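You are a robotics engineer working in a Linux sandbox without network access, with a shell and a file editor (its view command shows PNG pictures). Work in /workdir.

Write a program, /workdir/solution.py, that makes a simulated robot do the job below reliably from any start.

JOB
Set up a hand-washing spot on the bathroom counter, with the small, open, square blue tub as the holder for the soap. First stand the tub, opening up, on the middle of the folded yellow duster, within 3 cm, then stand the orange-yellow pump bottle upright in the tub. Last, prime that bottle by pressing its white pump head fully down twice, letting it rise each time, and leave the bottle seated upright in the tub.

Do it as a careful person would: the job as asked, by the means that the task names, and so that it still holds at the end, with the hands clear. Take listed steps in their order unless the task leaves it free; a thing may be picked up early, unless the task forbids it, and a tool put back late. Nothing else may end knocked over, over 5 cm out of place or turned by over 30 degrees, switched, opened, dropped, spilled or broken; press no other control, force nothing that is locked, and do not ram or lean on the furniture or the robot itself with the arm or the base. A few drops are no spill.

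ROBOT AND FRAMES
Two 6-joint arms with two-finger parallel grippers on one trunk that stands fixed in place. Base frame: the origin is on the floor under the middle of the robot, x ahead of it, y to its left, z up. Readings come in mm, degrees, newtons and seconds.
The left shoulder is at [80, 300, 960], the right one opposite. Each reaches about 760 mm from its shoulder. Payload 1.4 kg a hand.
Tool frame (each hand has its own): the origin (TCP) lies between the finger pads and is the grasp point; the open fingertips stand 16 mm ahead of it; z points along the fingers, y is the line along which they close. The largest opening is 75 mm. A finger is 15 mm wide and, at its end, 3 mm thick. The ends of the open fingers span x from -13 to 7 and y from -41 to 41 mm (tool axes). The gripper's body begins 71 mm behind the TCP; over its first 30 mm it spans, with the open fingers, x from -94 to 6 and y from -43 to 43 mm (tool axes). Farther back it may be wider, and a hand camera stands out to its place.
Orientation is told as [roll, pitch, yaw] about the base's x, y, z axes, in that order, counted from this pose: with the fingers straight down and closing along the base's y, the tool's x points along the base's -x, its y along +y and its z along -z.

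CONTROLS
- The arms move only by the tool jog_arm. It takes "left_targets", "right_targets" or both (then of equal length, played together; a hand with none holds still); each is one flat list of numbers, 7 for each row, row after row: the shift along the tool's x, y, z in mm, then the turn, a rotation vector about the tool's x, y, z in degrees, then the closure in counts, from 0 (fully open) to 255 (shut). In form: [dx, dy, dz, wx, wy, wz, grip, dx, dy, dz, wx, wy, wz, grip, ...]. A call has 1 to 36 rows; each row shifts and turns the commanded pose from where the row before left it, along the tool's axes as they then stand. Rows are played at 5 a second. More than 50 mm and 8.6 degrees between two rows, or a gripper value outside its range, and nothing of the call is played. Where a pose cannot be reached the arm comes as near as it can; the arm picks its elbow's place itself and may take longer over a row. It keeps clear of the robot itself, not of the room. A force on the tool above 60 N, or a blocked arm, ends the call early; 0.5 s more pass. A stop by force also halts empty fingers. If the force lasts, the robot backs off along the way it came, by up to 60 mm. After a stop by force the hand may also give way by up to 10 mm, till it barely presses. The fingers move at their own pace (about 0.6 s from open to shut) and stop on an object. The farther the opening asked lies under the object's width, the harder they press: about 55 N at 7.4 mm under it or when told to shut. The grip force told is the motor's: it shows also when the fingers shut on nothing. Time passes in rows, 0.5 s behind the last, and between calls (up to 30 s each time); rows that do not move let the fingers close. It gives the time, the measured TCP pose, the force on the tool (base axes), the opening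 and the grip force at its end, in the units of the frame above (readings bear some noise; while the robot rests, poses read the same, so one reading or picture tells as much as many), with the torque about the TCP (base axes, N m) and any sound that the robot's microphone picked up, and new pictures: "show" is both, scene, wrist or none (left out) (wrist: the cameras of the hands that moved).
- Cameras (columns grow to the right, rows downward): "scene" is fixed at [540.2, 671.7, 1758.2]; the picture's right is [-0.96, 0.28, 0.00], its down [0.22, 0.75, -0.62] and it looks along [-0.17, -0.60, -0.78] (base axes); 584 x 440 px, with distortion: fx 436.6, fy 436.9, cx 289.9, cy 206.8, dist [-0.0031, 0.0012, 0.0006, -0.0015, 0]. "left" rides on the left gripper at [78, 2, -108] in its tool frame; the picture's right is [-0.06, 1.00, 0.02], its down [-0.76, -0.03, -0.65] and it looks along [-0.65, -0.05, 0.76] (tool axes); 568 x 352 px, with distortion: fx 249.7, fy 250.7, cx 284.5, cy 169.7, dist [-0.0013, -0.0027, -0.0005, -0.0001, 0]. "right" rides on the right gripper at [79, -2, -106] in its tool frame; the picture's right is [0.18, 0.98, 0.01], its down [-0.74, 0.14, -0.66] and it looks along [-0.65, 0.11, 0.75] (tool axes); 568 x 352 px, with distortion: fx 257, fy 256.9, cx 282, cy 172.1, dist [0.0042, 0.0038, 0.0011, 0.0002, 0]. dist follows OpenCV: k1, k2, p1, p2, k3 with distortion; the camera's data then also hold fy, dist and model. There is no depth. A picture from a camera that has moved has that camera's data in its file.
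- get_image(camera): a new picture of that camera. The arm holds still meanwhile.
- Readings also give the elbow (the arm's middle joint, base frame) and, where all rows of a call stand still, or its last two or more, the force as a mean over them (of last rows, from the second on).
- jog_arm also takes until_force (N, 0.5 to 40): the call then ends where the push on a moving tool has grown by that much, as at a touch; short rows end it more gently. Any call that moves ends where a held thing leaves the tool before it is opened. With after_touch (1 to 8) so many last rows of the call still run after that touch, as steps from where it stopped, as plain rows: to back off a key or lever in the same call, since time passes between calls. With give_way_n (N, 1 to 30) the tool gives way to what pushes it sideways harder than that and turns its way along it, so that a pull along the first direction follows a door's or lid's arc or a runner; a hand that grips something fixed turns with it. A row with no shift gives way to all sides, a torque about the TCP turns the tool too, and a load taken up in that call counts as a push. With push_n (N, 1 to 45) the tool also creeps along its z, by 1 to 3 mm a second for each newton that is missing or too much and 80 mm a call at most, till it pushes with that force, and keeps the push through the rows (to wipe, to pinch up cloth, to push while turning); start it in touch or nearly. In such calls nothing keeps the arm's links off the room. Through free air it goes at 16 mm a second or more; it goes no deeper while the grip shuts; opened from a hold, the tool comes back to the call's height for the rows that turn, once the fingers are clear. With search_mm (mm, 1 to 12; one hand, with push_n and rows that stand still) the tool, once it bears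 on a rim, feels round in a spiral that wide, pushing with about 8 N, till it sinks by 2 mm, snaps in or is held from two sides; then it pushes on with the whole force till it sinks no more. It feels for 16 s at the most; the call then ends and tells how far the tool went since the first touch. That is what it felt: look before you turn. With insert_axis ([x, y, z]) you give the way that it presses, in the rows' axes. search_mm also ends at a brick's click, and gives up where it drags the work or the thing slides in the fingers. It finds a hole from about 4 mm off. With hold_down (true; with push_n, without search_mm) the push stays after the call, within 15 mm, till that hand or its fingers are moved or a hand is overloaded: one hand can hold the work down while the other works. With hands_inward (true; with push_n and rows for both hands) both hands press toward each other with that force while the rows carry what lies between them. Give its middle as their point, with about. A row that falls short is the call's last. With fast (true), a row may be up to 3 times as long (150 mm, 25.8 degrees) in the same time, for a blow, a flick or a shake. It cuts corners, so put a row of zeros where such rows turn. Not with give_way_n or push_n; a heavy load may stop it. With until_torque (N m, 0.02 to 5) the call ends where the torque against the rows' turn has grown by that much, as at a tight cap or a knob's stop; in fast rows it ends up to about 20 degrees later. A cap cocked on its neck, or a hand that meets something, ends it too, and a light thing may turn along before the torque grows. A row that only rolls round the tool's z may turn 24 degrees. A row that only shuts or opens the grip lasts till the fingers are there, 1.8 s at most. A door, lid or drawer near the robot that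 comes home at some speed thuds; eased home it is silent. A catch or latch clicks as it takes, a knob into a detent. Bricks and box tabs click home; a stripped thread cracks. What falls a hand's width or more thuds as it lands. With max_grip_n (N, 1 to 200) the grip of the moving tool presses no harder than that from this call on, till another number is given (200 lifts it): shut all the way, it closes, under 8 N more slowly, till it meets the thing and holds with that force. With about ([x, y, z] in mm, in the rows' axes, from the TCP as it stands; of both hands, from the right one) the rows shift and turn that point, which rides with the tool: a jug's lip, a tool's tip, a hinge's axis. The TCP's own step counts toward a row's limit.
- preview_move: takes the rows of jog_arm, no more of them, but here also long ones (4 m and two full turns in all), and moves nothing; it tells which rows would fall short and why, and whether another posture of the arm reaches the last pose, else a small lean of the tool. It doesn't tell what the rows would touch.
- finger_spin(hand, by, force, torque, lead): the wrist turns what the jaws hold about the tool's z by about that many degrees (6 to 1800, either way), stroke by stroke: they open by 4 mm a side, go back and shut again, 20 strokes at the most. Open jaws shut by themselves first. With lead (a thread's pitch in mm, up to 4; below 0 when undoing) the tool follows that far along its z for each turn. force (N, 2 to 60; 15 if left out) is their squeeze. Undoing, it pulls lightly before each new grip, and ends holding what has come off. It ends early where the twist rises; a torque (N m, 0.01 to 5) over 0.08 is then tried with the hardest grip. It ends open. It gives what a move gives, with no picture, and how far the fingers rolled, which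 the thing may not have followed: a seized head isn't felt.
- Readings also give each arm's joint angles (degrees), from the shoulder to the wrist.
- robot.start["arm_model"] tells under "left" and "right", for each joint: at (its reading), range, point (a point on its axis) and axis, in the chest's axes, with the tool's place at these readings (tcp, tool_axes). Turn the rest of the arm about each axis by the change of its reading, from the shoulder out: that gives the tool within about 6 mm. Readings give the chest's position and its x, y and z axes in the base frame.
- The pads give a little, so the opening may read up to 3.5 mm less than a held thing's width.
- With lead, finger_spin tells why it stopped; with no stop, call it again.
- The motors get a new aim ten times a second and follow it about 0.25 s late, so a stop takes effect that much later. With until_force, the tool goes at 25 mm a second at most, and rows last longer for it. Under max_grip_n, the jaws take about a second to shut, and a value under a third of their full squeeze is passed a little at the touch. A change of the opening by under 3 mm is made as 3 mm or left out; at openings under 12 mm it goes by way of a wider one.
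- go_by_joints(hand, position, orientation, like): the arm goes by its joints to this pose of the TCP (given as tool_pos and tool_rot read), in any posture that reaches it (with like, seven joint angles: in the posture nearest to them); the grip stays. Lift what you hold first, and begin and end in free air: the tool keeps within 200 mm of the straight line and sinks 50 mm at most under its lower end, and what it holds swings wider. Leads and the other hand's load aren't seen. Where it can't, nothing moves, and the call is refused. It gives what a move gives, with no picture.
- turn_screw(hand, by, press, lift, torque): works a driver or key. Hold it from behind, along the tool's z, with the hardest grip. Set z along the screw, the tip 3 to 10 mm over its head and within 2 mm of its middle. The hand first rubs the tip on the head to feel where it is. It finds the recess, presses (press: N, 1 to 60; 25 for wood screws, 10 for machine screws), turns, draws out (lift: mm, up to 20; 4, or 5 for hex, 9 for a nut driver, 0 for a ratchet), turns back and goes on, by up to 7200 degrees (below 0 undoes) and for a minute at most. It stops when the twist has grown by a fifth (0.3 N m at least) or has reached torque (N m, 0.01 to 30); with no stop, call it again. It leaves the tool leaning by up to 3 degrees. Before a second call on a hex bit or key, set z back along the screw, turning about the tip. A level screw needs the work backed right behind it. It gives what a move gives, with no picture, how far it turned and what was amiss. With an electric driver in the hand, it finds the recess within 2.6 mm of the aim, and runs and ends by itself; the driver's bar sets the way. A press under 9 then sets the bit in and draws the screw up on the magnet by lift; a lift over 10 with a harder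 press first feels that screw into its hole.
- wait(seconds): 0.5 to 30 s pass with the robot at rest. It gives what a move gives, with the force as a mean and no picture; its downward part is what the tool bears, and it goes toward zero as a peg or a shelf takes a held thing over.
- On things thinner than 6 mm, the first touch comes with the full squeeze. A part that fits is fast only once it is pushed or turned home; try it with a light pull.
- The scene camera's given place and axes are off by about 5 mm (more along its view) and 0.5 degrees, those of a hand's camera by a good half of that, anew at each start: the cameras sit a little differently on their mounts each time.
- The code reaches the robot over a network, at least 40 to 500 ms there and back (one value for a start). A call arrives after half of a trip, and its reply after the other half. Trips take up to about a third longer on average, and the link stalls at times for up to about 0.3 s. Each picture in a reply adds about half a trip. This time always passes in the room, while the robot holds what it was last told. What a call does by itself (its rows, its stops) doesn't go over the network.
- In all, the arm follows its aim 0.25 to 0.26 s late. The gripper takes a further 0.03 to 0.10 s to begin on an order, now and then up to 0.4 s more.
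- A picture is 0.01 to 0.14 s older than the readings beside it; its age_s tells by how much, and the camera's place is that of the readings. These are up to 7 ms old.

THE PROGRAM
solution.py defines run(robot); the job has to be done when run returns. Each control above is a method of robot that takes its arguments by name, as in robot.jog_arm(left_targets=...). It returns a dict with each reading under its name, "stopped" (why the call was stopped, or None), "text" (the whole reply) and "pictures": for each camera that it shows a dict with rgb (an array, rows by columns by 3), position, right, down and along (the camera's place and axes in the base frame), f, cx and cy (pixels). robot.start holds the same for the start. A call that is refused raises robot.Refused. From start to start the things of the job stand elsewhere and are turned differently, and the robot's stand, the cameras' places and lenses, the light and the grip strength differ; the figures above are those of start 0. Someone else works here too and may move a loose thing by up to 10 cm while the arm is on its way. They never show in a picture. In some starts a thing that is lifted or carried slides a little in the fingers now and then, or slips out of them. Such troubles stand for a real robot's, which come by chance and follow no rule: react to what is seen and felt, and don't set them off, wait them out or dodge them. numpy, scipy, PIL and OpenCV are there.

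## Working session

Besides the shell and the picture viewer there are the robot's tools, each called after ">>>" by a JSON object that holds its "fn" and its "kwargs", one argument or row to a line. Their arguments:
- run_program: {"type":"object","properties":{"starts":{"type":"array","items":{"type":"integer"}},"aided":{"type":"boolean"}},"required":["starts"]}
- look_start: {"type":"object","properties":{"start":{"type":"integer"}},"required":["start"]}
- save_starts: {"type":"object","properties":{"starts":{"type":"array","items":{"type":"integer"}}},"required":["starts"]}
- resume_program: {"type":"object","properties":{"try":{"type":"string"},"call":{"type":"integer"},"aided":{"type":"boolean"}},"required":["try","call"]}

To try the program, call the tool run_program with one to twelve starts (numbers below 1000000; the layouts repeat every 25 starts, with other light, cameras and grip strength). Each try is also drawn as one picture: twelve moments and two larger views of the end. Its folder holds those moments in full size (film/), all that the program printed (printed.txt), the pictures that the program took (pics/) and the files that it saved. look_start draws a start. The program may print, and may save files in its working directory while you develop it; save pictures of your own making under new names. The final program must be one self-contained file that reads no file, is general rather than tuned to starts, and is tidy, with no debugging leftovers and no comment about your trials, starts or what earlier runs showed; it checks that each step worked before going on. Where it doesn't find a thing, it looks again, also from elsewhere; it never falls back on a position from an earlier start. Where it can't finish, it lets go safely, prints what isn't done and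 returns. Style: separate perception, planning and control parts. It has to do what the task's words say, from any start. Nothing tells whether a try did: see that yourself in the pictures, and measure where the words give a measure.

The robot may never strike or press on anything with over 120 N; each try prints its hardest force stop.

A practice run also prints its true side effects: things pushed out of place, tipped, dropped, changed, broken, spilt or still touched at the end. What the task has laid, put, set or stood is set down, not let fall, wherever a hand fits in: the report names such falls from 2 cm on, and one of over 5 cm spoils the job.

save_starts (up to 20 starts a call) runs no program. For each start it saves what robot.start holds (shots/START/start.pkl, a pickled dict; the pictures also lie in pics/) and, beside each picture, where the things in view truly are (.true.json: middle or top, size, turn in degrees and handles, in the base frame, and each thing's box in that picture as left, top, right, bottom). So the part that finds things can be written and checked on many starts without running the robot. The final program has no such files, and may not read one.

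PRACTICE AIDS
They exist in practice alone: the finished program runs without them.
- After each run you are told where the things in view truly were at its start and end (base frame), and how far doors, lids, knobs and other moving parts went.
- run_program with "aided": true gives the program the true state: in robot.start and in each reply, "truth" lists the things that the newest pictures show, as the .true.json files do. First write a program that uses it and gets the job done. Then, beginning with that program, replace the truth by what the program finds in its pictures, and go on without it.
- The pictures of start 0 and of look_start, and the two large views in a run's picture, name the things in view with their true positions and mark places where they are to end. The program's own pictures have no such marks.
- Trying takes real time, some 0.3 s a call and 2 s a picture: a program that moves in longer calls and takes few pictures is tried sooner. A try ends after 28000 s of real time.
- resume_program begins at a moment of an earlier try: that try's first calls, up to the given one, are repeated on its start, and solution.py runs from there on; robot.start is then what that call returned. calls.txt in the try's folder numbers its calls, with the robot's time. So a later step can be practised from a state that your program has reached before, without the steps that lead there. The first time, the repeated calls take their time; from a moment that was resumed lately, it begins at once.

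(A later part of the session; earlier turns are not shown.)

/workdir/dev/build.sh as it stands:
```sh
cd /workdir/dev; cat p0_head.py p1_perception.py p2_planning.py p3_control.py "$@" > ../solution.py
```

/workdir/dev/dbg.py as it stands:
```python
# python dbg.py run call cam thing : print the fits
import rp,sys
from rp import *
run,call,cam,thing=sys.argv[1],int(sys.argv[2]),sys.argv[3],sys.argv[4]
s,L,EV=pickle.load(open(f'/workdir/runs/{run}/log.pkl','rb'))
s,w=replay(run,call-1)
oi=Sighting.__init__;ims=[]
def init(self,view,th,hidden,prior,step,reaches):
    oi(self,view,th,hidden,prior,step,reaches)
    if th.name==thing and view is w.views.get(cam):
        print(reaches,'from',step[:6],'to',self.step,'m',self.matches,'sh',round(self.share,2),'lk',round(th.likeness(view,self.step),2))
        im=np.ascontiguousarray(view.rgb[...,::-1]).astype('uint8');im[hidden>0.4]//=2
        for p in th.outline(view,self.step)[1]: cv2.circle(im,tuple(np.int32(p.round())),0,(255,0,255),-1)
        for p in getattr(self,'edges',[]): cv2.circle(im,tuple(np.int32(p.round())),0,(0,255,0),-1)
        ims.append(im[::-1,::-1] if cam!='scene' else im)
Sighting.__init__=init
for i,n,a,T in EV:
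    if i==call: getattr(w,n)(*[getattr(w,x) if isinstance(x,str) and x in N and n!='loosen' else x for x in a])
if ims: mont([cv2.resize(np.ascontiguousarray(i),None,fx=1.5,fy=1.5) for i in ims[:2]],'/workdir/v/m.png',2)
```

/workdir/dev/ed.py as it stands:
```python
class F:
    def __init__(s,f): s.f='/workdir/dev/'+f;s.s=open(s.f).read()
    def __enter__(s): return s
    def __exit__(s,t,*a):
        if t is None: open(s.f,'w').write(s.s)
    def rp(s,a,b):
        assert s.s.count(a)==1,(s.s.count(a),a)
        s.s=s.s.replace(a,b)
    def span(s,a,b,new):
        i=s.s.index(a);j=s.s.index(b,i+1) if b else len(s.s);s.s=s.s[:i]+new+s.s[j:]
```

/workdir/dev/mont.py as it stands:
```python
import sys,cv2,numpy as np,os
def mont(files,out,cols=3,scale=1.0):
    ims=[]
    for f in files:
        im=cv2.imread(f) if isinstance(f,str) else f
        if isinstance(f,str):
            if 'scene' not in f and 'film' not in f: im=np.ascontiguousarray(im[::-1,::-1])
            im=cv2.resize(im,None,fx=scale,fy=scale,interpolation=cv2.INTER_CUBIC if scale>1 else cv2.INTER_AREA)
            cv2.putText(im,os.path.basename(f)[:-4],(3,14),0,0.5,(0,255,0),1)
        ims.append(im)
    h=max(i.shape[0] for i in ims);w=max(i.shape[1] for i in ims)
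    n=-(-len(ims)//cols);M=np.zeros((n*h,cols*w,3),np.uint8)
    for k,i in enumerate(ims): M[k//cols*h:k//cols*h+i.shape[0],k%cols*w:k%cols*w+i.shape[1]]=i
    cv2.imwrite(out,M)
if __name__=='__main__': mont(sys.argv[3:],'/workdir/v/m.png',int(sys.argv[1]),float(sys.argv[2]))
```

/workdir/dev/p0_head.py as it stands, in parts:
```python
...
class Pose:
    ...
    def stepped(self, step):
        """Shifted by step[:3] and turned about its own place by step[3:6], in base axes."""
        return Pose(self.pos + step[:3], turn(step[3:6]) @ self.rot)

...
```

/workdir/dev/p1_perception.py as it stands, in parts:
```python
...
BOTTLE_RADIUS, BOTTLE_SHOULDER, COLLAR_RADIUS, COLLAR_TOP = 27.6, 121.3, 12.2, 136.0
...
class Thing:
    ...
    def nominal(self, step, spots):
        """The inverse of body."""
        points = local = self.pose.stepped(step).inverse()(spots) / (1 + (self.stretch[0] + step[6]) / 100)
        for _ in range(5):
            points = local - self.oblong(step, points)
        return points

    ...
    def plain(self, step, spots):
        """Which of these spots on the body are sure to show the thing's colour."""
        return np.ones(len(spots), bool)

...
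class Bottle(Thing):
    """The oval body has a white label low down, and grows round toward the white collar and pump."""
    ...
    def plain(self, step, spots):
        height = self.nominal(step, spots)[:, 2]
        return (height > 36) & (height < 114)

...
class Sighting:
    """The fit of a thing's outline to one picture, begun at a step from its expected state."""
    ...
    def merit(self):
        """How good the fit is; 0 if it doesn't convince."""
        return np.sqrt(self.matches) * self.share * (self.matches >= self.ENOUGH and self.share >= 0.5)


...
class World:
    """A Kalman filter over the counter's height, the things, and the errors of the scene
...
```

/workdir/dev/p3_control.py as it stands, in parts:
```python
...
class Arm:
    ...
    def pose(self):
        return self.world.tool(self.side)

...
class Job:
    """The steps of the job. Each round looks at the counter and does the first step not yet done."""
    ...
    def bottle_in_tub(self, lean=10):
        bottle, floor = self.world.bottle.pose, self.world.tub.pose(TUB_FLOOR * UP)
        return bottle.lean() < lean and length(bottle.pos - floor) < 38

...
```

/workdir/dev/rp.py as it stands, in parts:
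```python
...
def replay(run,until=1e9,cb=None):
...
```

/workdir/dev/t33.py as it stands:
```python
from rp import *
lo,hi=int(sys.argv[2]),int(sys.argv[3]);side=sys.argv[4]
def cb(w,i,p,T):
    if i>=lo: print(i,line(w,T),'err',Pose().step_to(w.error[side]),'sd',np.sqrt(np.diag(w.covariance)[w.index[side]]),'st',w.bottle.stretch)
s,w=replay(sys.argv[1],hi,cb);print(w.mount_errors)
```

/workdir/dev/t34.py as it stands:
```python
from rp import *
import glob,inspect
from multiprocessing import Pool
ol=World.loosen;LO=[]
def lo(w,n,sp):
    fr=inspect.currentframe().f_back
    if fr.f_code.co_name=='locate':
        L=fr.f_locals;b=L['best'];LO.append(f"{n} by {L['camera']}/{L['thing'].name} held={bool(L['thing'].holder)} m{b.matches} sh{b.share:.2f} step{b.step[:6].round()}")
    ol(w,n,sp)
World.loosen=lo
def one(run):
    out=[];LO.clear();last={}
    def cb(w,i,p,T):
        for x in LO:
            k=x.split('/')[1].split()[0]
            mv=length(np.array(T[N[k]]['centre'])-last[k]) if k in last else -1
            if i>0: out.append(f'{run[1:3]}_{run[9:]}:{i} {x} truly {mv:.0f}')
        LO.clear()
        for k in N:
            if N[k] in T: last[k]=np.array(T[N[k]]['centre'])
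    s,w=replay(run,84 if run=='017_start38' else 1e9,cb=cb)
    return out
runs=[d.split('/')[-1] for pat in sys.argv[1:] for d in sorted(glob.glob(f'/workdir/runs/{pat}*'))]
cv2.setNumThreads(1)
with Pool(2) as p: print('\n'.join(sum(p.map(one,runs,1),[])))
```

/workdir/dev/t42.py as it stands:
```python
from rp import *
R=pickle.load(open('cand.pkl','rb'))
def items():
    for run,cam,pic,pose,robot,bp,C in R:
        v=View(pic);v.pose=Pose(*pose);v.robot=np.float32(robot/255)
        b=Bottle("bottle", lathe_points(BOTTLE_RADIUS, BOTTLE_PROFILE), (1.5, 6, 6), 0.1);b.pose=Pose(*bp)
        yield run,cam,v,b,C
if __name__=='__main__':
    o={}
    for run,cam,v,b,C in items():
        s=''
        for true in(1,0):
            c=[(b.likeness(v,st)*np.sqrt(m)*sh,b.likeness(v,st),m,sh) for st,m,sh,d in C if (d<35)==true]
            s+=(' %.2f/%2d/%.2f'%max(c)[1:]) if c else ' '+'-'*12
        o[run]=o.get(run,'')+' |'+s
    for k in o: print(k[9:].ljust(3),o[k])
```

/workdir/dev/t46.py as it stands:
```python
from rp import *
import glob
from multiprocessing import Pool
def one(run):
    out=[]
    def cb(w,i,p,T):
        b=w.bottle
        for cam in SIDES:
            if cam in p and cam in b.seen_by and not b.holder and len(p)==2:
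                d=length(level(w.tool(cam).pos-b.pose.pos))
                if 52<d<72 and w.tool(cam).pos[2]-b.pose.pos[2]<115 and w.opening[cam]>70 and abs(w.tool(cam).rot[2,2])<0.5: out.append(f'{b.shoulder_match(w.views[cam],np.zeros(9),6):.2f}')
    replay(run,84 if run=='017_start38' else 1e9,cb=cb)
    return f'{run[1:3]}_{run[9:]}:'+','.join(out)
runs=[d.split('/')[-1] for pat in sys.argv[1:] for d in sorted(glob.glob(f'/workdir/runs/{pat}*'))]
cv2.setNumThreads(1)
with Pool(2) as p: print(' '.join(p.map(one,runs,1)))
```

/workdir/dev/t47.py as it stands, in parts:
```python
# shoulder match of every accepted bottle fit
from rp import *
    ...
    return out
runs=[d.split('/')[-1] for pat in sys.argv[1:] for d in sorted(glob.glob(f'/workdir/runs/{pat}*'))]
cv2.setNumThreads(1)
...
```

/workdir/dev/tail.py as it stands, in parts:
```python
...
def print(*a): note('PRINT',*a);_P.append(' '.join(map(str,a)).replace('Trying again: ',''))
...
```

View /workdir/v/m.png

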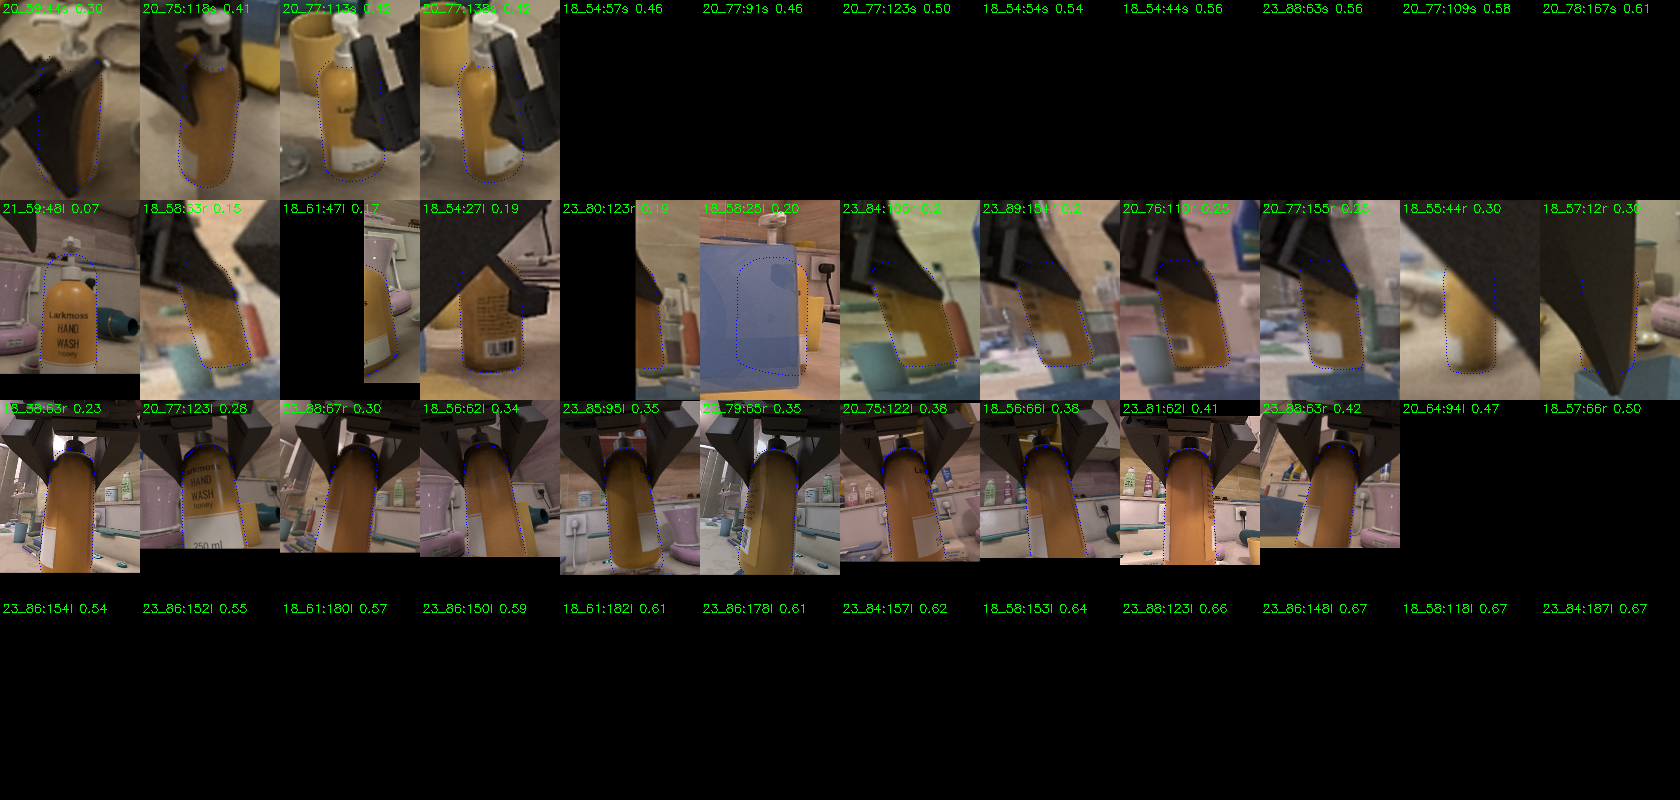

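```bash
cd /workdir/dev && sed -n 40,66p /workdir/runs/021_start59/notes.txt | cut -c1-190; for c in 48 51 52; do python dbg.py 021_start59 $c left bottle; done; python t33.py 021_start59 40 62 left; python rp.py 021_start59:45l,48ls,51l,52l,55l,56l
```

```text
[42]   move l [ 247.7  397.1 1037.4] lag [3.2 0.7 2.7] f [1.3 0.3 0.3] w 74.6  t 145.0
[42] park
[45]   see z893 | d lrs [452 315 902] l0.1 e[-20  -9   5] L | t lrs [453 314 938] l1.0 e[-17 -13   6] L2 | b rs  [516  47 961] l0.0 e[-17  -9   6] L0
[45] park
[45] park
[45] transfer bottle left -29 69 0 None 2
[45] pick
[45]   route [[241.0, 395.0, 1066.0], [416.0, 103.0, 1034.0], [416.0, 103.0, 1004.0]]
[46]   move l [ 418.1  102.7 1014.3] lag [ 2.4 -0.4 10.3] f [0.5 0.5 2.1] w 74.6  t 150.0
[48]   see z893 | d s   [452 314 901] l0.1 e[-20 -10   4] L | t     [453 314 937] l1.1 e[-17 -13   5] L2 | b ls  [516  47 960] l0.0 e[-17  -9   5] L0
[49]   move l [459.2  77.2 990.6] lag [-2.7 -0.3  3.5] f [-5.6  1.8 -0.9] w 74.6  t 152.9
[50]   settle l [461.9  76.8 986.8] lag [-2.7 -1.1  3.4] f [-3.6  0.9  0. ] w 74.6  t 153.8
[52]   see z893 | d s   [452 314 902] l0.1 e[-20 -10   5] L | t     [453 314 937] l1.1 e[-17 -13   5] L2 | b ls  [516  48 961] l0.0 e[-17  -8   6] L0
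[53]   move l [516.   46.4 988. ] lag [-0.6 -1.   9.1] f [-5.9  2.5 -0.3] w 74.6  t 156.7
[54]   settle l [516.4  47.2 980.2] lag [-0.4 -1.6  9.5] f [-3.5  0.8  0.4] w 74.6  t 157.8
[56]   see z893 | d s   [451 314 902] l0.1 e[-21 -10   5] L | t     [452 314 938] l1.2 e[-18 -13   6] L2 | b ls  [516  48 961] l0.0 e[-17  -8   6] L0
[58]   settle l [516.1  48.3 976.4] lag [ 0.2 -0.6  1.4] f [-6.1  1.9 -1.4] w 74.6  t 160.4
[59]   grip l [515.5  48.3 976.7] lag [-0.3 -0.7  1.6] f [-3.   1.8  0.3] w 54.4 54.4 t 162.2
[60]   move l [ 517.5   46.9 1011. ] lag [ -6.1   2.6 -31.2] f [ 0.2  0.1 -4.8] w 49.4  t 164.5
[62]   see z893 | d s   [450 314 902] l0.1 e[-22 -10   5] L | t s   [452 315 938] l1.2 e[-18 -12   6] L2 | b ls  [514  46 991] l1.0 e[-19 -10   8] L2
[62] put
[62]   route [[448.0, 316.0, 1102.0], [448.0, 316.0, 1072.0]]
[63]   move l [ 450.8  316.1 1078.8] lag [ -4.9  -0.1 -19.2] f [ 3.8 -0.6  0.1] w 49.4  t 169.3
[66]   see z893 | d rs  [454 314 902] l0.1 e[-18 -10   5] L | t rs  [455 315 938] l1.2 e[-15 -12   6] L2 | b lrs [ 445  330 1058] l0.7 e[-13 -10   4] L2
[68]   settle l [ 451.3  314.8 1065.5] lag [ -7.9  -0.8 -13.5] f [-1.3  0.5 -3.1] w 49.4  t 172.7
[71]   see z893 | d rs  [454 314 902] l0.1 e[-18 -10   5] L | t rs  [455 315 938] l1.2 e[-15 -12   6] L2 | b lrs [ 450  314 1049] l0.9 e[-13 -11   2] L2
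[78]   lower_onto l [456.9 315.7 994.2] lag [-3.1 -0.8 -3. ] f [0.7 0.8 3.3] w 49.4 -5.0 t 181.6
(30, 20, 12, 8, 5, 3, 3) from [0. 0. 0. 0. 0. 0.] to [ 1.  11.3  1.   0.4  0.2  0.5  0.3 -0.2  0.3] m 35 sh 0.57 lk 0.03
(5, 3, 3) from [0. 0. 0. 0. 0. 0.] to [0. 0. 0. 0. 0. 0. 0. 0. 0.] m 0 sh 0.0 lk 0.03
(30, 20, 12, 8, 5, 3, 3) from [ -5.9  13.9 -34.1   1.3   1.8   0.4] to [-0.  11.9 -1.   0.6  0.5  0.6  0.1 -0.1  0.1] m 35 sh 0.59 lk 0.03
(30, 20, 12, 8, 5, 3, 3) from [ 9.2 17.8  0.1  0.5 -0.3  1.1] to [ 0.3 11.7  1.8  0.6  0.4  0.7  0.2 -0.   0.2] m 34 sh 0.56 lk 0.03
(30, 20, 12, 8, 5, 3, 3) from [0. 0. 0. 0. 0. 0.] to [ 1.6  4.3  0.3  0.1  0.5 -0.8  0.1 -0.2 -0. ] m 33 sh 0.57 lk 0.04
(5, 3, 3) from [0. 0. 0. 0. 0. 0.] to [ 2.6  3.2  0.2  0.5  0.2 -0.6 -0.1 -0.1 -0.1] m 13 sh 0.23 lk 0.04
(30, 20, 12, 8, 5, 3, 3) from [ -1.5   9.  -37.    0.4   0.7   0.3] to [ -0.5   5.6 -25.4   0.8   1.7   0.1  -0.3   0.    0.1] m 49 sh 0.89 lk 0.55
(30, 20, 12, 8, 5, 3, 3) from [ 7.6 15.1 -7.9  0.1  0.1  0.4] to [ -0.8   5.7 -25.    0.9   1.8   0.2  -0.3   0.1   0.2] m 44 sh 0.8 lk 0.44
(30, 20, 12, 8, 5, 3, 3) from [ 0.6  2.6 10.3 -0.1 -0.2  0. ] to [ 0.6  4.9 -0.5  0.4  1.1  0.1  0.  -0.  -0. ] m 34 sh 0.62 lk 0.04
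41 z892 | d ls  l0 e[-19  -7   4] | t ls  l1 e[-15 -10   4] | b s   l0 e[-15  -8   5] err [ 10.8  -4.5 -19.3  -1.1  -1.1  -0.3] sd [5.3 6.  5.9 0.8 0.8 0.7] st [ 0.8 -5.8  8.5]
45 z893 | d lrs l0 e[-20 -10   5] | t lrs l1 e[-17 -13   6] | b rs  l0 e[-17  -9   6] err [ 14.8  -8.2 -20.6  -0.3   0.1   0.6] sd [5.5 6.  6.4 0.7 0.7 0.7] st [ 0.6 -5.6  9.3]
48 z892 | d s   l0 e[-20 -10   4] | t     l1 e[-17 -13   5] | b ls  l0 e[-17  -9   5] err [ 15.6 -16.8 -16.3   0.2  -0.3   0.4] sd [7.2 5.9 6.6 1.6 1.5 1. ] st [ 0.7 -5.5  9.5]
52 z891 | d s   l0 e[-17 -11   3] | t     l1 e[-14 -14   4] | b ls  l0 e[-14  -9   4] err [ -7.3 -21.  -22.8  -0.3  -0.1   0.3] sd [4.9 5.3 5.6 1.5 1.4 0.8] st [ 0.6 -5.8 10.2]
56 z892 | d s   l0 e[-18 -11   4] | t     l1 e[-14 -14   5] | b ls  l0 e[-14  -9   4] err [ -7.4 -23.7 -20.5  -1.   -1.6   0.2] sd [4.6 5.1 5.1 1.5 1.1 0.7] st [ 0.5 -6.  10. ]
62 z892 | d s   l0 e[-18 -12   4] | t s   l1 e[-15 -14   5] | b ls  l1 e[-16 -11   8] err [ -6.2 -24.9 -22.   -1.1  -1.9   0.1] sd [4.9 5.4 4.8 1.5 1.  0.9] st [ 0.4 -8.3 13. ]
{'left': [array([-4.1, -0.1,  6.7]), array([-5.6, -0.9,  9.6]), array([-3.9, -0.1,  6.5]), array([-3.7,  0.1,  6.1]), array([-3.9, -0. ,  6.3])], 'right': [array([ 1.5, -1.5, -0.2]), array([ 1.5, -1.5, -0.2]), array([ 1.5, -1.5, -0.2])]}
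021_start59 45 z893 | d lrs l0 e[-20 -10   5] | t lrs l1 e[-17 -13   6] | b rs  l0 e[-17  -9   6]
021_start59 48 z892 | d s   l0 e[-20 -10   4] | t     l1 e[-17 -13   5] | b ls  l0 e[-17  -9   5]
021_start59 52 z891 | d s   l0 e[-17 -11   3] | t     l1 e[-14 -14   4] | b ls  l0 e[-14  -9   4]
021_start59 56 z892 | d s   l0 e[-18 -11   4] | t     l1 e[-14 -14   5] | b ls  l0 e[-14  -9   4]
```

View /workdir/v/m.png

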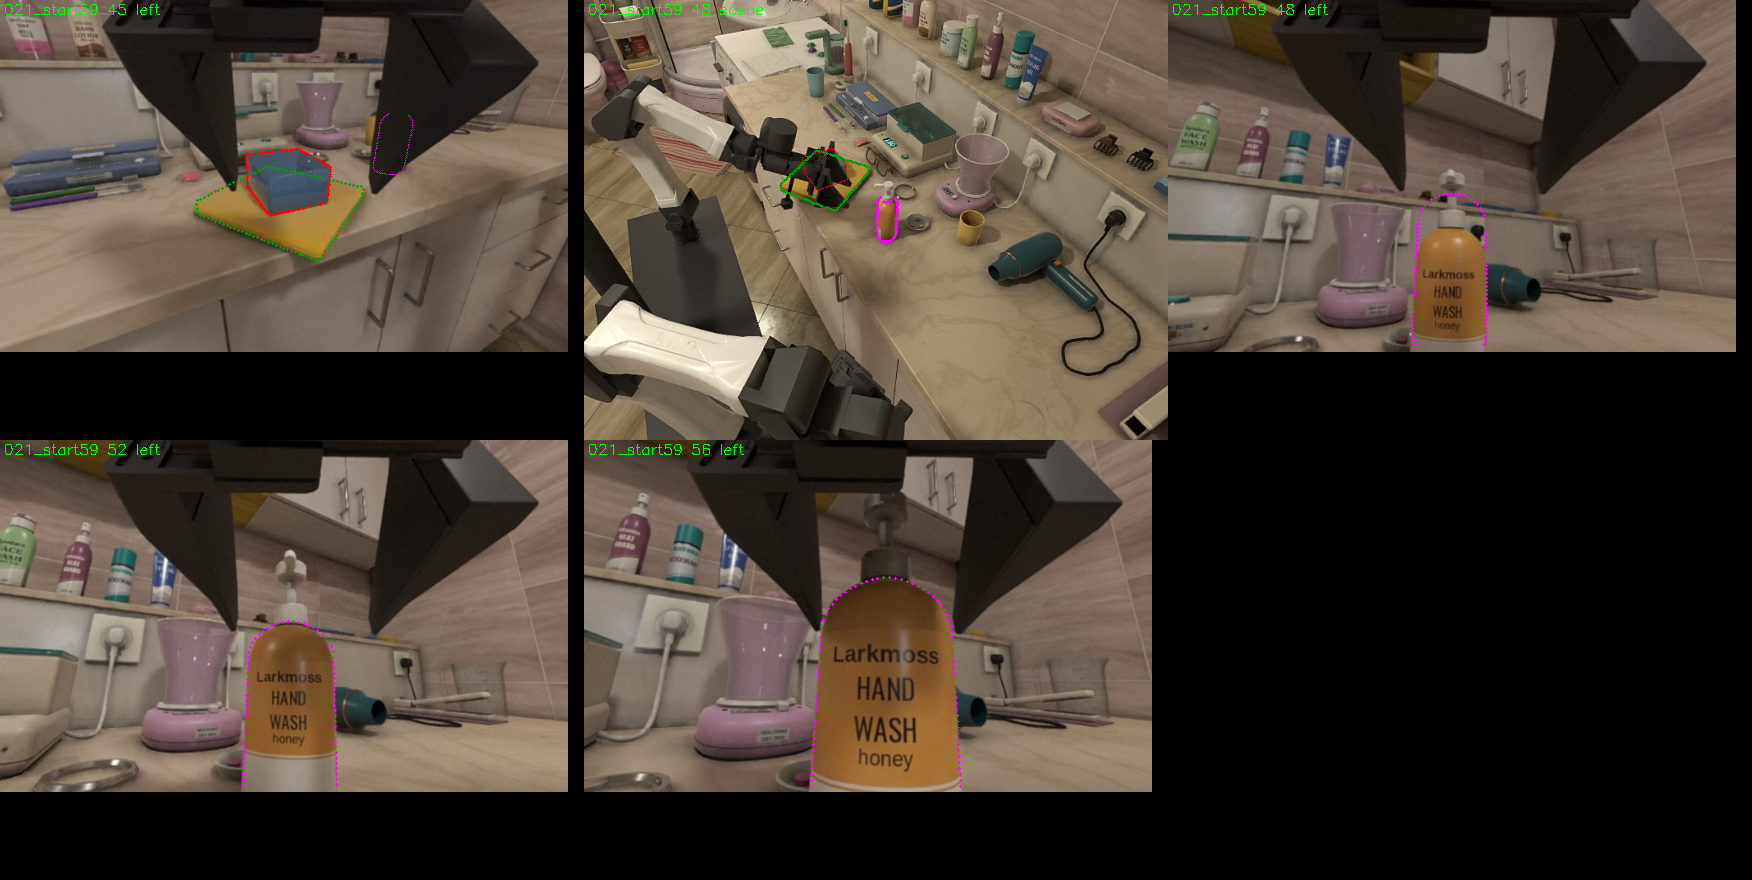

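```bash
cd /workdir/dev && cat > t48.py <<'E'
# convergence of the wide bottle fit from perturbed states, for variants of plain
from rp import *
import glob,inspect
from multiprocessing import Pool
oc=World.correct;LO=[];rng=np.random.default_rng(0)
op=Bottle.plain
def co(w,ch):
    L=inspect.currentframe().f_back.f_locals;b=L['best'];t=L['thing'];v=L['view']
    if t is w.bottle and b.matches>40 and t.found and rng.random()<0.3:
        kind='scene' if L['camera']=='scene' else 'held' if t.holder==L['camera'] else 'above' if t.nominal(b.step,v.pose.pos)[2]>COLLAR_TOP else 'side'
        for sd in(4,12):
            d=np.r_[rng.normal(0,sd,3),np.zeros(6)];p0=t.pose;t.pose=p0.stepped(b.step+d);r=[]
            for top in(114,118,122,200):
                Bottle.plain=lambda s,st,sp:(s.nominal(st,sp)[:,2]>36)&(s.nominal(st,sp)[:,2]<top)
                f=Sighting(v,t,L['hidden'],np.linalg.inv(L['tight']+np.diag([25]*3+[0]*6)),np.zeros(9),L['wide'])
                r+=[f.matches>0.8*b.matches,f.merit()>0]
            Bottle.plain=op;t.pose=p0;LO.append((kind,sd,r))
    oc(w,ch)
World.correct=co
def one(run):
    LO.clear();replay(run);return list(LO)
runs=[d.split('/')[-1] for pat in sys.argv[1:] for d in sorted(glob.glob(f'/workdir/runs/{pat}*'))]
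cv2.setNumThreads(1)
with Pool(2) as p: R=sum(p.map(one,runs,1),[])
np.set_printoptions(precision=2)
for k in('scene','side','above','held'):
    for sd in(4,12): a=np.array([r[2] for r in R if r[:2]==(k,sd)]);print(k,sd,len(a),'conv',a.mean(0)[::2],'accepted',a.mean(0)[1::2])
E
OMP_NUM_THREADS=1 python t48.py 018 020 023
```

```text
scene 4 170 conv [1. 1. 1. 1.] accepted [1. 1. 1. 1.]
scene 12 170 conv [0.71 0.71 0.75 0.75] accepted [0.88 0.88 0.86 0.86]
side 4 63 conv [0.98 0.98 1.   1.  ] accepted [0.98 0.98 1.   1.  ]
side 12 63 conv [0.54 0.62 0.75 0.75] accepted [0.78 0.78 0.86 0.86]
above 4 269 conv [0.99 0.99 0.99 0.99] accepted [1.   1.   0.99 0.99]
above 12 269 conv [0.59 0.6  0.57 0.57] accepted [0.69 0.68 0.63 0.62]
held 4 15 conv [0.87 0.87 0.87 0.87] accepted [1. 1. 1. 1.]
held 12 15 conv [0.27 0.27 0.27 0.27] accepted [0.33 0.33 0.33 0.33]
```

```bash
cd /workdir/dev && python - <<'E'
from ed import F
with F('p1_perception.py') as f:
    f.rp('''        height = self.nominal(step, spots)[:, 2]
        return (height > 36) & (height < 114)''','''        return self.nominal(step, spots)[:, 2] > 36''')
E
export OMP_NUM_THREADS=1; python dbg.py 021_start59 48 left bottle; python t25.py 018 020 023; python t47.py 018 020 021 023; python t34.py 017 018 020 023 | grep -v "tub by scene"
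```

```text
(30, 20, 12, 8, 5, 3, 3) from [0. 0. 0. 0. 0. 0.] to [ 2.8  9.9  2.   0.5 -0.1  0.4  0.2 -0.2  0.1] m 35 sh 0.47 lk 0.02
(5, 3, 3) from [0. 0. 0. 0. 0. 0.] to [0. 0. 0. 0. 0. 0. 0. 0. 0.] m 0 sh 0.0 lk 0.04
(30, 20, 12, 8, 5, 3, 3) from [ -6.1  13.4 -34.1   1.3   1.8   0.4] to [ -0.8  12.4 -28.    1.8   1.9   0.6  -0.4  -0.1  -0.1] m 49 sh 0.96 lk 0.65
(30, 20, 12, 8, 5, 3, 3) from [ 8.9 17.2  0.   0.5 -0.2  1. ] to [ 1.3 10.7 11.2  1.2  1.2  0.4  0.2 -0.5 -0. ] m 48 sh 0.51 lk 0.02
t-d        mean 2.04 8@18_60:225 7@20_59:167 6@20_75:215 6@23_85:169 5@23_86:183 5@23_88:155
heldt      mean 2.33 6@18_60:69 5@23_84:65 4@18_60:64 4@20_59:66 3@20_59:61 3@18_58:25
heldtlean  mean 0.59 2@18_38:29 2@20_59:61 2@18_38:24 1@23_81:27 1@23_89:114 1@18_56:26
b-t        mean 2.06 8@18_60:225 6@20_75:122 6@23_85:169 6@20_75:126 6@23_85:95 5@18_60:145
blean      mean 0.53 2@23_88:63 2@23_100:95 1@20_59:100 1@20_78:167 1@20_75:126 1@18_57:62
abs        mean 6.58 28@18_53:8 19@20_75:68 19@20_75:64 19@20_75:72 19@20_75:59 18@20_75:34
unseen     mean 0.03 1@20_59:92 1@20_59:88 1@18_62:120 1@18_61:93 1@18_60:96 1@18_60:93
hand       mean 9.65 31@23_86:183 29@18_55:17 29@18_55:22 28@20_75:68 27@18_55:13 27@20_75:64
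nseen      mean 2.15 3@23_89:90 3@23_89:79 3@23_89:75 3@23_89:63 3@23_89:58 3@23_89:55
{'b': 1, 'l': 1, 't': 11}
scene 727 [0.3  0.57 0.64 0.67 0.79 0.87 0.93]
hand 705 [0.15 0.25 0.38 0.5  0.7  0.75 0.91]
held 69 [0.32 0.33 0.34 0.35 0.45 0.59 0.75]
press 701 [0.53 0.66 0.73 0.78 0.82 0.88 0.92]
17_33:68 right by right/tub held=False m60 sh0.62 step[11.  1.  0.  1. -0. -1.] truly 0
17_38:71 bottle by right/bottle held=True m46 sh0.57 step[ 18.  -7. -11.  -5.  19.   0.] truly 33
17_38:75 bottle by left/bottle held=True m61 sh0.98 step[-18. -14.  10.   9. -12.  -0.] truly 151
17_50:83 left by left/duster held=False m63 sh0.81 step[ -6.  33. -23.   6.   2.  -1.] truly 0
17_50:125 left by left/duster held=False m66 sh0.84 step[ -9.  28. -24.   5.   3.  -1.] truly 0
17_50:179 right by right/tub held=False m46 sh0.69 step[-2. -2. -6. -0.  0.  0.] truly 0
23_100:115 left by left/duster held=False m64 sh0.88 step[-10.  25. -26.   5.   2.  -1.] truly 0
23_84:65 tub by left/tub held=True m94 sh0.82 step[-1. -1. -8. -0. -2. -0.] truly 408
```

```bash
cd /workdir/dev && python dbg.py 017_start38 71 right bottle; grep "^\[7[0-9]\]" /workdir/runs/017_start38/notes.txt | cut -c1-200; python t33.py 023_start86 140 183 left | cut -c1-5,60-150; python rp.py 017_start38:71r,75lr 023_start86:152lL,178l
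```

```text
(30, 20, 12, 8, 5, 3, 3) from [0. 0. 0. 0. 0. 0.] to [ 1.3 -1.1 -0.1  0.8  0.9  0.  -0.1 -1.3  1.1] m 0 sh 0.0 lk 0.09
(5, 3, 3) from [0. 0. 0. 0. 0. 0.] to [-0.2 -0.4  0.4  0.1 -0.1  0.   0.5 -0.5 -1.7] m 0 sh 0.0 lk 0.09
(30, 20, 12, 8, 5, 3, 3) from [ 4.4 -6.6  6.1  7.1  4.7 -0. ] to [  3.5 -12.4   1.6   3.8   5.9  -0.    0.3   0.5  -5.1] m 38 sh 0.48 lk 0.29
(30, 20, 12, 8, 5, 3, 3) from [ -4.7  -7.2 -40.9  26.   -1.   -0. ] to [ 18.   -7.3 -11.1  -5.1  18.8   0.   -0.6   1.4   9.1] m 46 sh 0.57 lk 0.0
(30, 20, 12, 8, 5, 3, 3) from [  4.3  -6.4 -21.6  13.2  10.1  -0. ] to [  1.2 -13.5   1.9   3.    8.8   0.    0.4  -0.5  -2.6] m 39 sh 0.49 lk 0.11
[71]   loosen bottle
[71]   loosen right
[71]   see z879 | d s   [510 184 889] l0.2 e[11  5 -4] L | t rs  [514 186 928] l1.5 e[10  5 -2] L0 | b r   [513  50 971] l11.1 e[14 34 -8] L7
[71] put
[71]   route [[501.0, 87.0, 1094.0], [500.0, 155.0, 1060.0]]
[72]   move r [ 496.8  151.2 1061.9] lag [ -6.8  -8.  -34.4] f [-3.6 -4.9 -3.3] w 47.5  t 86.6
[75]   loosen bottle
[75]   see z879 | d ls  [510 184 889] l0.2 e[11  5 -4] L | t ls  [513 186 928] l1.4 e[ 9  5 -2] L0 | b lr  [ 509  146 1046] l2.7 e[12 -1 -8] L5
[76]   move r [ 489.6  167.5 1069.2] lag [ -5.2  -5.  -30.6] f [-3.3 -4.9 -4.7] w 47.5  t 89.5
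[79]   see z879 | d ls  [511 183 889] l0.2 e[12  4 -4] L | t ls  [514 185 928] l1.3 e[10  4 -2] L0 | b lr  [ 508  190 1056] l2.8 e[13  2 -4] L5
142 zl   l0 e[ 9 -2  0] err [-11.9  -4.   -3.9  -1.1  -4.4   1. ] sd [4.4 4.4 4.9 1.5 1.1 1.7] s
144 zl   l0 e[10 -2  2] err [-14.6  -4.2  -5.9  -0.7  -4.7   1.5] sd [4.4 4.5 4.9 1.6 1.1 1.8] s
146 zl   l0 e[ 9 -2  3] err [-15.8  -4.9  -8.   -0.4  -5.4   1.6] sd [4.4 4.6 4.9 1.7 1.1 1.9] s
148 zl   l0 e[ 9 -2  4] err [-17.   -6.4  -9.6   1.   -5.7   2.7] sd [4.4 4.6 5.  1.7 1.3 1.9] s
150 zl   l0 e[ 9 -3  4] err [-19.3  -6.3 -10.1   0.7  -5.8   2.7] sd [4.5 4.7 5.  1.6 1.4 1.9] s
152 zl   l0 e[ 8 -2  4] err [-22.   -6.9 -11.7   1.   -6.1   3.3] sd [4.5 4.8 5.  1.7 1.5 1.9] s
154 zl   l0 e[ 8 -2  4] err [-26.7  -6.9 -15.6   0.6  -6.7   3.1] sd [4.5 4.8 5.  1.6 1.5 1.9] s
157 zl   l0 e[ 8 -1  1] err [-11.   -4.6  -9.3   0.4  -5.8   2.8] sd [4.6 5.1 5.4 1.7 1.3 2.1] s
158 zl   l0 e[ 8 -1  1] err [-10.3  -4.6  -7.    0.2  -5.    2.9] sd [4.6 5.  5.3 1.6 1.2 2.1] s
163 zl   l0 e[ 7 -1  1] err [-10.9  -5.5  -7.7   0.4  -5.6   3. ] sd [4.6 5.  5.2 1.6 1.1 2. ] s
165 zl   l0 e[ 8 -1  2] err [-13.   -5.6  -8.7   0.5  -5.8   3.4] sd [4.6 5.  5.1 1.6 1.1 2.1] s
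167 zl   l0 e[ 8 -1  2] err [-14.   -6.1  -9.8   0.8  -5.9   3.9] sd [4.7 5.  5.1 1.6 1.1 2. ] s
169 zl   l0 e[ 8 -1  3] err [-15.   -7.1 -10.6   0.9  -6.1   4.2] sd [4.7 5.1 5.1 1.6 1.1 2. ] s
171 zl   l0 e[ 7 -2  3] err [-16.6  -7.5 -11.9   1.4  -6.9   4.8] sd [4.7 5.1 5.1 1.6 1.1 2. ] s
173 zl   l0 e[ 7 -2  3] err [-19.8  -8.1 -13.9   1.5  -7.7   4.7] sd [4.7 5.1 5.1 1.6 1.1 2. ] s
175 zl   l0 e[ 7 -2  4] err [-23.8  -8.8 -18.6   1.7  -8.5   5.2] sd [4.8 5.2 5.2 1.6 1.1 2. ] s
178 z    l0 e[ 8 -1  1] err [-23.8  -8.8 -18.6   1.7  -8.5   5.2] sd [7.6 7.8 7.8 2.  1.6 2.3] s
183 zrs  l0 e[9 0 1] err [-24.3  -7.6 -18.1   1.7  -8.5   5.2] sd [10.4 10.6 10.7  2.5  2.2  2.8
{'lef2]), array([ 1.1, -0.9,  5.1]), array([ 1. , -0.9,  5.3]), array([ 1.1, -0.9,  5.2])], 'rig
017_start38 71 z882 | d rs  l0 e[ 6  4 -2] | t rs  l1 e[5 3 0] | b r   l20 e[ 37  20 -19]
017_start38 75 z882 | d ls  l0 e[ 7  4 -1] | t ls  l1 e[5 3 0] | b lr  l4 e[ 6  3 -1]
023_start86 152 z876 | d     l0 e[ 8 -3 -1] | t     l1 e[ 9 -1  5] | b l   l0 e[ 8 -2  4]
023_start86 178 z876 | d     l0 e[ 8 -3 -1] | t     l1 e[ 9 -1  2] | b     l0 e[ 8 -1  1]
```

View /workdir/v/m.png

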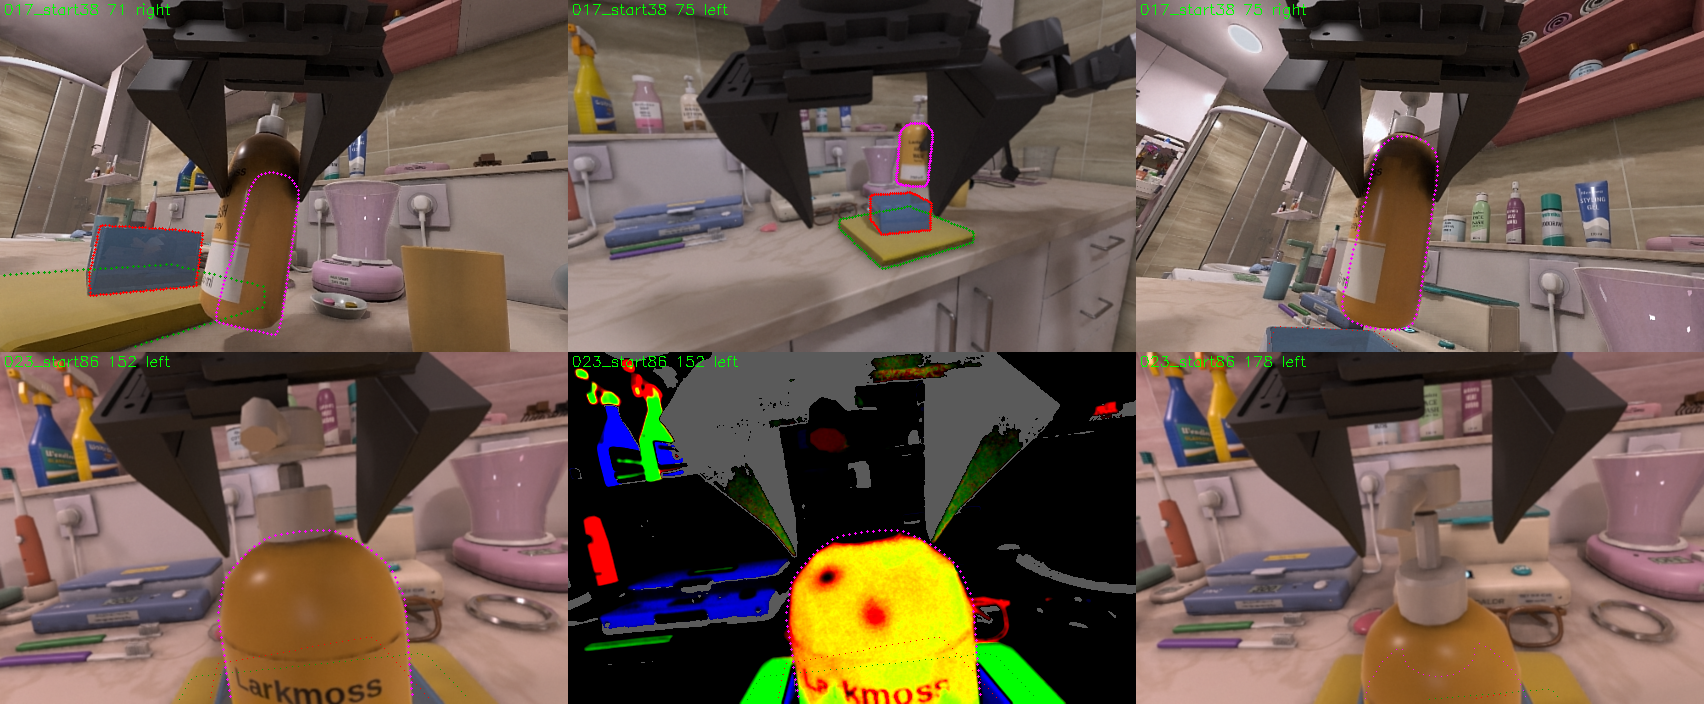

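```bash
cd /workdir/dev && python - <<'E'
from ed import F
with F('p1_perception.py') as f:
    f.rp('''    def plain(self, step, spots):
        return self.nominal(step, spots)[:, 2] > 36''','''    def plain(self, view, step, spots):
        """Not the label; nor the top, where the collar may cover it or the hand shades it."""
        height = self.nominal(step, spots)[:, 2]
        top_shows = self.nominal(step, view.pose.pos)[2] < 110 and not self.holder
        return (height > 36) & ((height < 114) | top_shows)''')
    f.rp('def plain(self, step, spots):','def plain(self, view, step, spots):')
    f.rp('thing.plain(self.step, spots)','thing.plain(view, self.step, spots)')
E
export OMP_NUM_THREADS=1; python dbg.py 021_start59 48 left bottle; python t25.py 018 020 023; python t47.py 018 020 021 023; python t46.py 018 020 021 022 023;  python t41.py; python t42.py | awk -F'|' '{split($2,a," "); if (a[1]+0<0.6 || a[2]+0>0.25) print}'
```

```text
(30, 20, 12, 8, 5, 3, 3) from [0. 0. 0. 0. 0. 0.] to [ 1.  11.3  1.   0.5  0.2  0.5  0.3 -0.2  0.3] m 35 sh 0.47 lk 0.03
(5, 3, 3) from [0. 0. 0. 0. 0. 0.] to [0. 0. 0. 0. 0. 0. 0. 0. 0.] m 0 sh 0.0 lk 0.03
(30, 20, 12, 8, 5, 3, 3) from [ -5.9  13.9 -34.1   1.3   1.8   0.4] to [ -2.9  13.9 -27.8   1.7   2.    0.7  -0.3  -0.1  -0. ] m 49 sh 0.96 lk 0.65
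(30, 20, 12, 8, 5, 3, 3) from [ 9.2 17.8  0.1  0.5 -0.3  1.1] to [ -3.   13.9 -27.7   1.7   2.1   0.7  -0.3  -0.1  -0. ] m 49 sh 0.96 lk 0.65
t-d        mean 2.03 8@18_60:225 7@20_59:167 6@20_75:215 6@23_85:169 5@18_38:129 5@18_58:158
heldt      mean 2.29 6@18_60:69 5@23_84:65 4@20_59:66 4@18_60:64 3@23_87:69 3@18_58:25
heldtlean  mean 0.59 2@18_38:29 2@20_59:61 2@18_38:24 1@23_81:27 1@23_89:114 1@23_87:63
b-t        mean 2.06 8@18_60:225 6@20_75:122 6@20_75:126 5@23_85:169 5@18_60:145 5@23_85:95
blean      mean 0.52 2@20_59:100 2@23_100:95 1@20_75:126 1@23_88:63 1@18_57:62 1@18_63:62
abs        mean 6.58 28@18_53:8 19@20_75:64 19@20_75:68 19@20_75:59 19@20_75:72 18@20_75:34
unseen     mean 0.03 1@20_59:92 1@20_59:88 1@18_62:120 1@18_61:93 1@18_60:96 1@18_60:93
hand       mean 9.63 29@18_55:17 29@18_55:22 28@20_75:68 27@20_75:64 27@18_55:13 27@20_75:72
nseen      mean 2.15 3@23_89:90 3@23_89:79 3@23_89:75 3@23_89:63 3@23_89:58 3@23_89:55
{'b': 1, 'l': 1, 't': 11}
scene 727 [0.3  0.57 0.64 0.67 0.79 0.87 0.92]
hand 699 [0.15 0.25 0.37 0.5  0.69 0.76 0.91]
held 69 [0.15 0.19 0.21 0.28 0.37 0.57 0.73]
press 714 [0.52 0.6  0.7  0.78 0.81 0.87 0.92]
18_38:0.88 18_53:0.93 18_54:0.97 18_55:0.98 18_56:0.93 18_57:0.88 18_58:0.98 18_59: 18_60:0.97,0.97 18_61:0.98 18_62:0.93 18_63:0.88 20_59:0.98 20_64:0.98 20_75:0.98 20_76:0.97 20_77:0.98,0.98,0.98 20_78: 21_59: 22_38: 23_100:0.89 23_79:0.88 23_80:0.93,0.93 23_81:0.89 23_82:0.98 23_83:0.98 23_84:0.98 23_85:0.98 23_86:0.93 23_87:0.88 23_88:0.87 23_89:0.98
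180
5    | 0.91/60/0.97 0.26/49/0.74 | 0.51/43/0.90 ------------ | 0.70/69/0.93 0.06/36/0.59
6    | 0.52/47/0.72 0.00/43/0.74 | ------------ ------------ | ------------ ------------
11   | 0.88/63/0.90 0.27/43/0.72 | ------------ ------------ | ------------ 0.05/37/0.59
28   | 0.57/72/0.77 ------------ | 0.85/61/1.00 ------------ | 0.70/69/0.95 ------------
50   | 0.90/84/0.99 0.31/46/0.73 | ------------ ------------ | 0.70/62/0.95 0.06/40/0.66
62   | 0.51/72/0.89 ------------ | ------------ ------------ | ------------ ------------
77   | 0.58/54/0.78 0.32/39/0.68 | ------------ ------------ | ------------ 0.04/26/0.57
100  | 0.82/79/0.96 0.28/51/0.85 | ------------ ------------ | 0.44/41/0.95 0.06/41/0.65
84   | 0.59/74/0.95 0.24/53/0.83 | ------------ ------------ | 0.39/36/0.90 0.07/24/0.52
86   | 0.72/74/0.95 0.27/54/0.70 | ------------ ------------ | ------------ 0.05/41/0.65
```

```bash
cd /workdir/dev && cat > inj1.py <<'E'

_st={'on':True};_ts=Job.tub_spot;_tp=Job.tub_in_place;_sl=Job.steps_left
Job.tub_spot=lambda s:_ts(s)+np.array([10,-40,0])*_st['on']
Job.tub_in_place=lambda s,tolerance=28:_tp(s,70 if _st['on'] else tolerance)
def _f(s):
    if s.bottle_in_tub(): _st['on']=False
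    return _sl(s)
Job.steps_left=_f
E
sh build.sh tail.py inj1.py
```

```text
(no output)
```

>>> {"fn": "run_program", "kwargs": {
  "starts": [101,102],
  "aided": true
}}

```text
start 101: the program ran to its end; ended at 325 s after 301 calls; force stops 0; side effects: none; picture: runs/024_start101/film.png
truly, at the start (base frame, mm): detergent cup middle [584.0, -211.0, 899.0], turned -63.0 degrees; folded duster middle [479.0, 318.0, 881.0]; hand wash pump bottle middle [617.0, 157.0, 940.0], turned 111.0 degrees; hand wash pump bottle pump middle [622.0, 159.0, 1036.0], slid to -0.0 (shut 0.0, open 12.0); spectacles middle [647.0, 383.0, 893.0], turned -68.0 degrees; silver bangle middle [688.0, 225.0, 876.0], turned 12.0 degrees; counter top right drawer middle [726.0, -428.0, 703.0], slid to 0.0 (shut 0.0, open 391.0); dental retainer middle [637.0, 532.0, 876.0], turned -41.0 degrees; rinsing cup middle [715.0, -14.0, 909.0], turned -9.0 degrees; tablet middle [705.0, 140.0, 878.0], turned -17.0 degrees; pill dish middle [701.0, 128.0, 877.0], turned -17.0 degrees; ultrasonic cleaner start button middle [748.0, 333.0, 919.0], slid to -0.0 (shut 0.0, open 3.0)
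truly, at the end (base frame, mm): detergent cup middle [479.0, 319.0, 912.0], turned 2.0 degrees; folded duster middle [479.0, 317.0, 880.0]; hand wash pump bottle middle [479.0, 322.0, 956.0], turned 98.0 degrees; washer cup top [479.0, 319.0, 888.0], turned 2.0 degrees; hand wash pump bottle pump middle [485.0, 323.0, 1052.0], slid to -0.0 (shut 0.0, open 12.0); spectacles middle [647.0, 383.0, 893.0], turned -68.0 degrees; dental retainer middle [637.0, 532.0, 876.0], turned -41.0 degrees; bath brush middle [424.0, -722.0, 1352.0], turned -174.0 degrees
truly, parts that move: hand wash pump bottle pump slides from 0 (shut) to 12 (open) mm: -0 at the start, -0 to 12 on the way, -0 at the end; counter top right drawer slides from 0 (shut) to 391 (open) mm: 0 at the start, 0 to 0 on the way, 0 at the end; ultrasonic cleaner start button slides from 0 (shut) to 3 (open) mm: -0 at the start, -0 to -0 on the way, -0 at the end; straightener jaw turns from 0 (shut) to 10 (open) degrees: -0 at the start, -0 to -0 on the way, -0 at the end; hair dryer switch slides from 0 (shut) to 18 (open) mm: 0 at the start, 0 to 0 on the way, 0 at the end; facial steamer switch slides from 0 (shut) to 12 (open) mm: 0 at the start, 0 to 0 on the way, 0 at the end; counter right door turns from 0 (shut) to 105 (open) degrees: 0 at the start, 0 to 0 on the way, 0 at the end; ultrasonic cleaner lid turns from 0 (shut) to 98 (open) degrees: -0 at the start, -0 to -0 on the way, -0 at the end
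stopped in row 8 (left hand): the held thing left the tool x1 / Done. x1

start 102: the program ran to its end; ended at 449 s after 340 calls; force stops 0; side effects: none; picture: runs/024_start102/film.png
truly, at the start (base frame, mm): detergent cup middle [526.0, -292.0, 904.0], turned 84.0 degrees; folded duster middle [451.0, 252.0, 886.0]; hand wash pump bottle middle [565.0, -55.0, 945.0], turned -152.0 degrees; washer cup top [526.0, -292.0, 881.0], turned 84.0 degrees; hand wash pump bottle pump middle [562.0, -50.0, 1040.0], slid to -0.0 (shut 0.0, open 12.0); spectacles middle [644.0, 198.0, 897.0], turned -92.0 degrees; rinsing cup middle [640.0, -190.0, 914.0], turned -21.0 degrees; dental retainer middle [660.0, 343.0, 881.0], turned -2.0 degrees; silver bangle middle [598.0, 59.0, 881.0], turned 6.0 degrees; toothbrush middle [649.0, 508.0, 885.0], turned -94.0 degrees; tablet middle [623.0, -40.0, 883.0], turned -121.0 degrees; ultrasonic cleaner start button middle [699.0, 151.0, 924.0], slid to -0.0 (shut 0.0, open 3.0); pill dish middle [637.0, -33.0, 882.0], turned -13.0 degrees; tablet middle [647.0, -43.0, 883.0], turned 95.0 degrees; counter top right drawer middle [564.0, -599.0, 708.0], slid to 0.0 (shut 0.0, open 391.0); hair dryer middle [713.0, -379.0, 914.0], turned -92.0 degrees
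truly, at the end (base frame, mm): detergent cup middle [450.0, 255.0, 917.0], turned 174.0 degrees; folded duster middle [451.0, 252.0, 885.0]; hand wash pump bottle middle [452.0, 250.0, 961.0], turned -148.0 degrees; washer cup top [450.0, 255.0, 893.0], turned 174.0 degrees; hand wash pump bottle pump middle [449.0, 255.0, 1057.0], slid to -0.0 (shut 0.0, open 12.0); dental retainer middle [660.0, 343.0, 881.0], turned -2.0 degrees; toothbrush middle [649.0, 508.0, 885.0], turned -94.0 degrees; spectacles middle [644.0, 198.0, 897.0], turned -92.0 degrees
truly, parts that move: hand wash pump bottle pump slides from 0 (shut) to 12 (open) mm: -0 at the start, -0 to 12 on the way, -0 at the end; ultrasonic cleaner start button slides from 0 (shut) to 3 (open) mm: -0 at the start, -0 to -0 on the way, -0 at the end; counter top right drawer slides from 0 (shut) to 391 (open) mm: 0 at the start, 0 to 0 on the way, 0 at the end; hair dryer switch slides from 0 (shut) to 18 (open) mm: 0 at the start, 0 to 0 on the way, 0 at the end; facial steamer switch slides from 0 (shut) to 12 (open) mm: 0 at the start, 0 to 0 on the way, 0 at the end; straightener jaw turns from 0 (shut) to 10 (open) degrees: -0 at the start, -0 to -0 on the way, -0 at the end; ultrasonic cleaner lid turns from 0 (shut) to 98 (open) degrees: -0 at the start, -0 to -0 on the way, -0 at the end; ultraviolet steriliser start button slides from 0 (shut) to 3 (open) mm: -0 at the start, -0 to -0 on the way, -0 at the end
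the tub is not where it was x1 / stopped in row 8 (right hand): the held thing left the tool x1 / Done. x1
```

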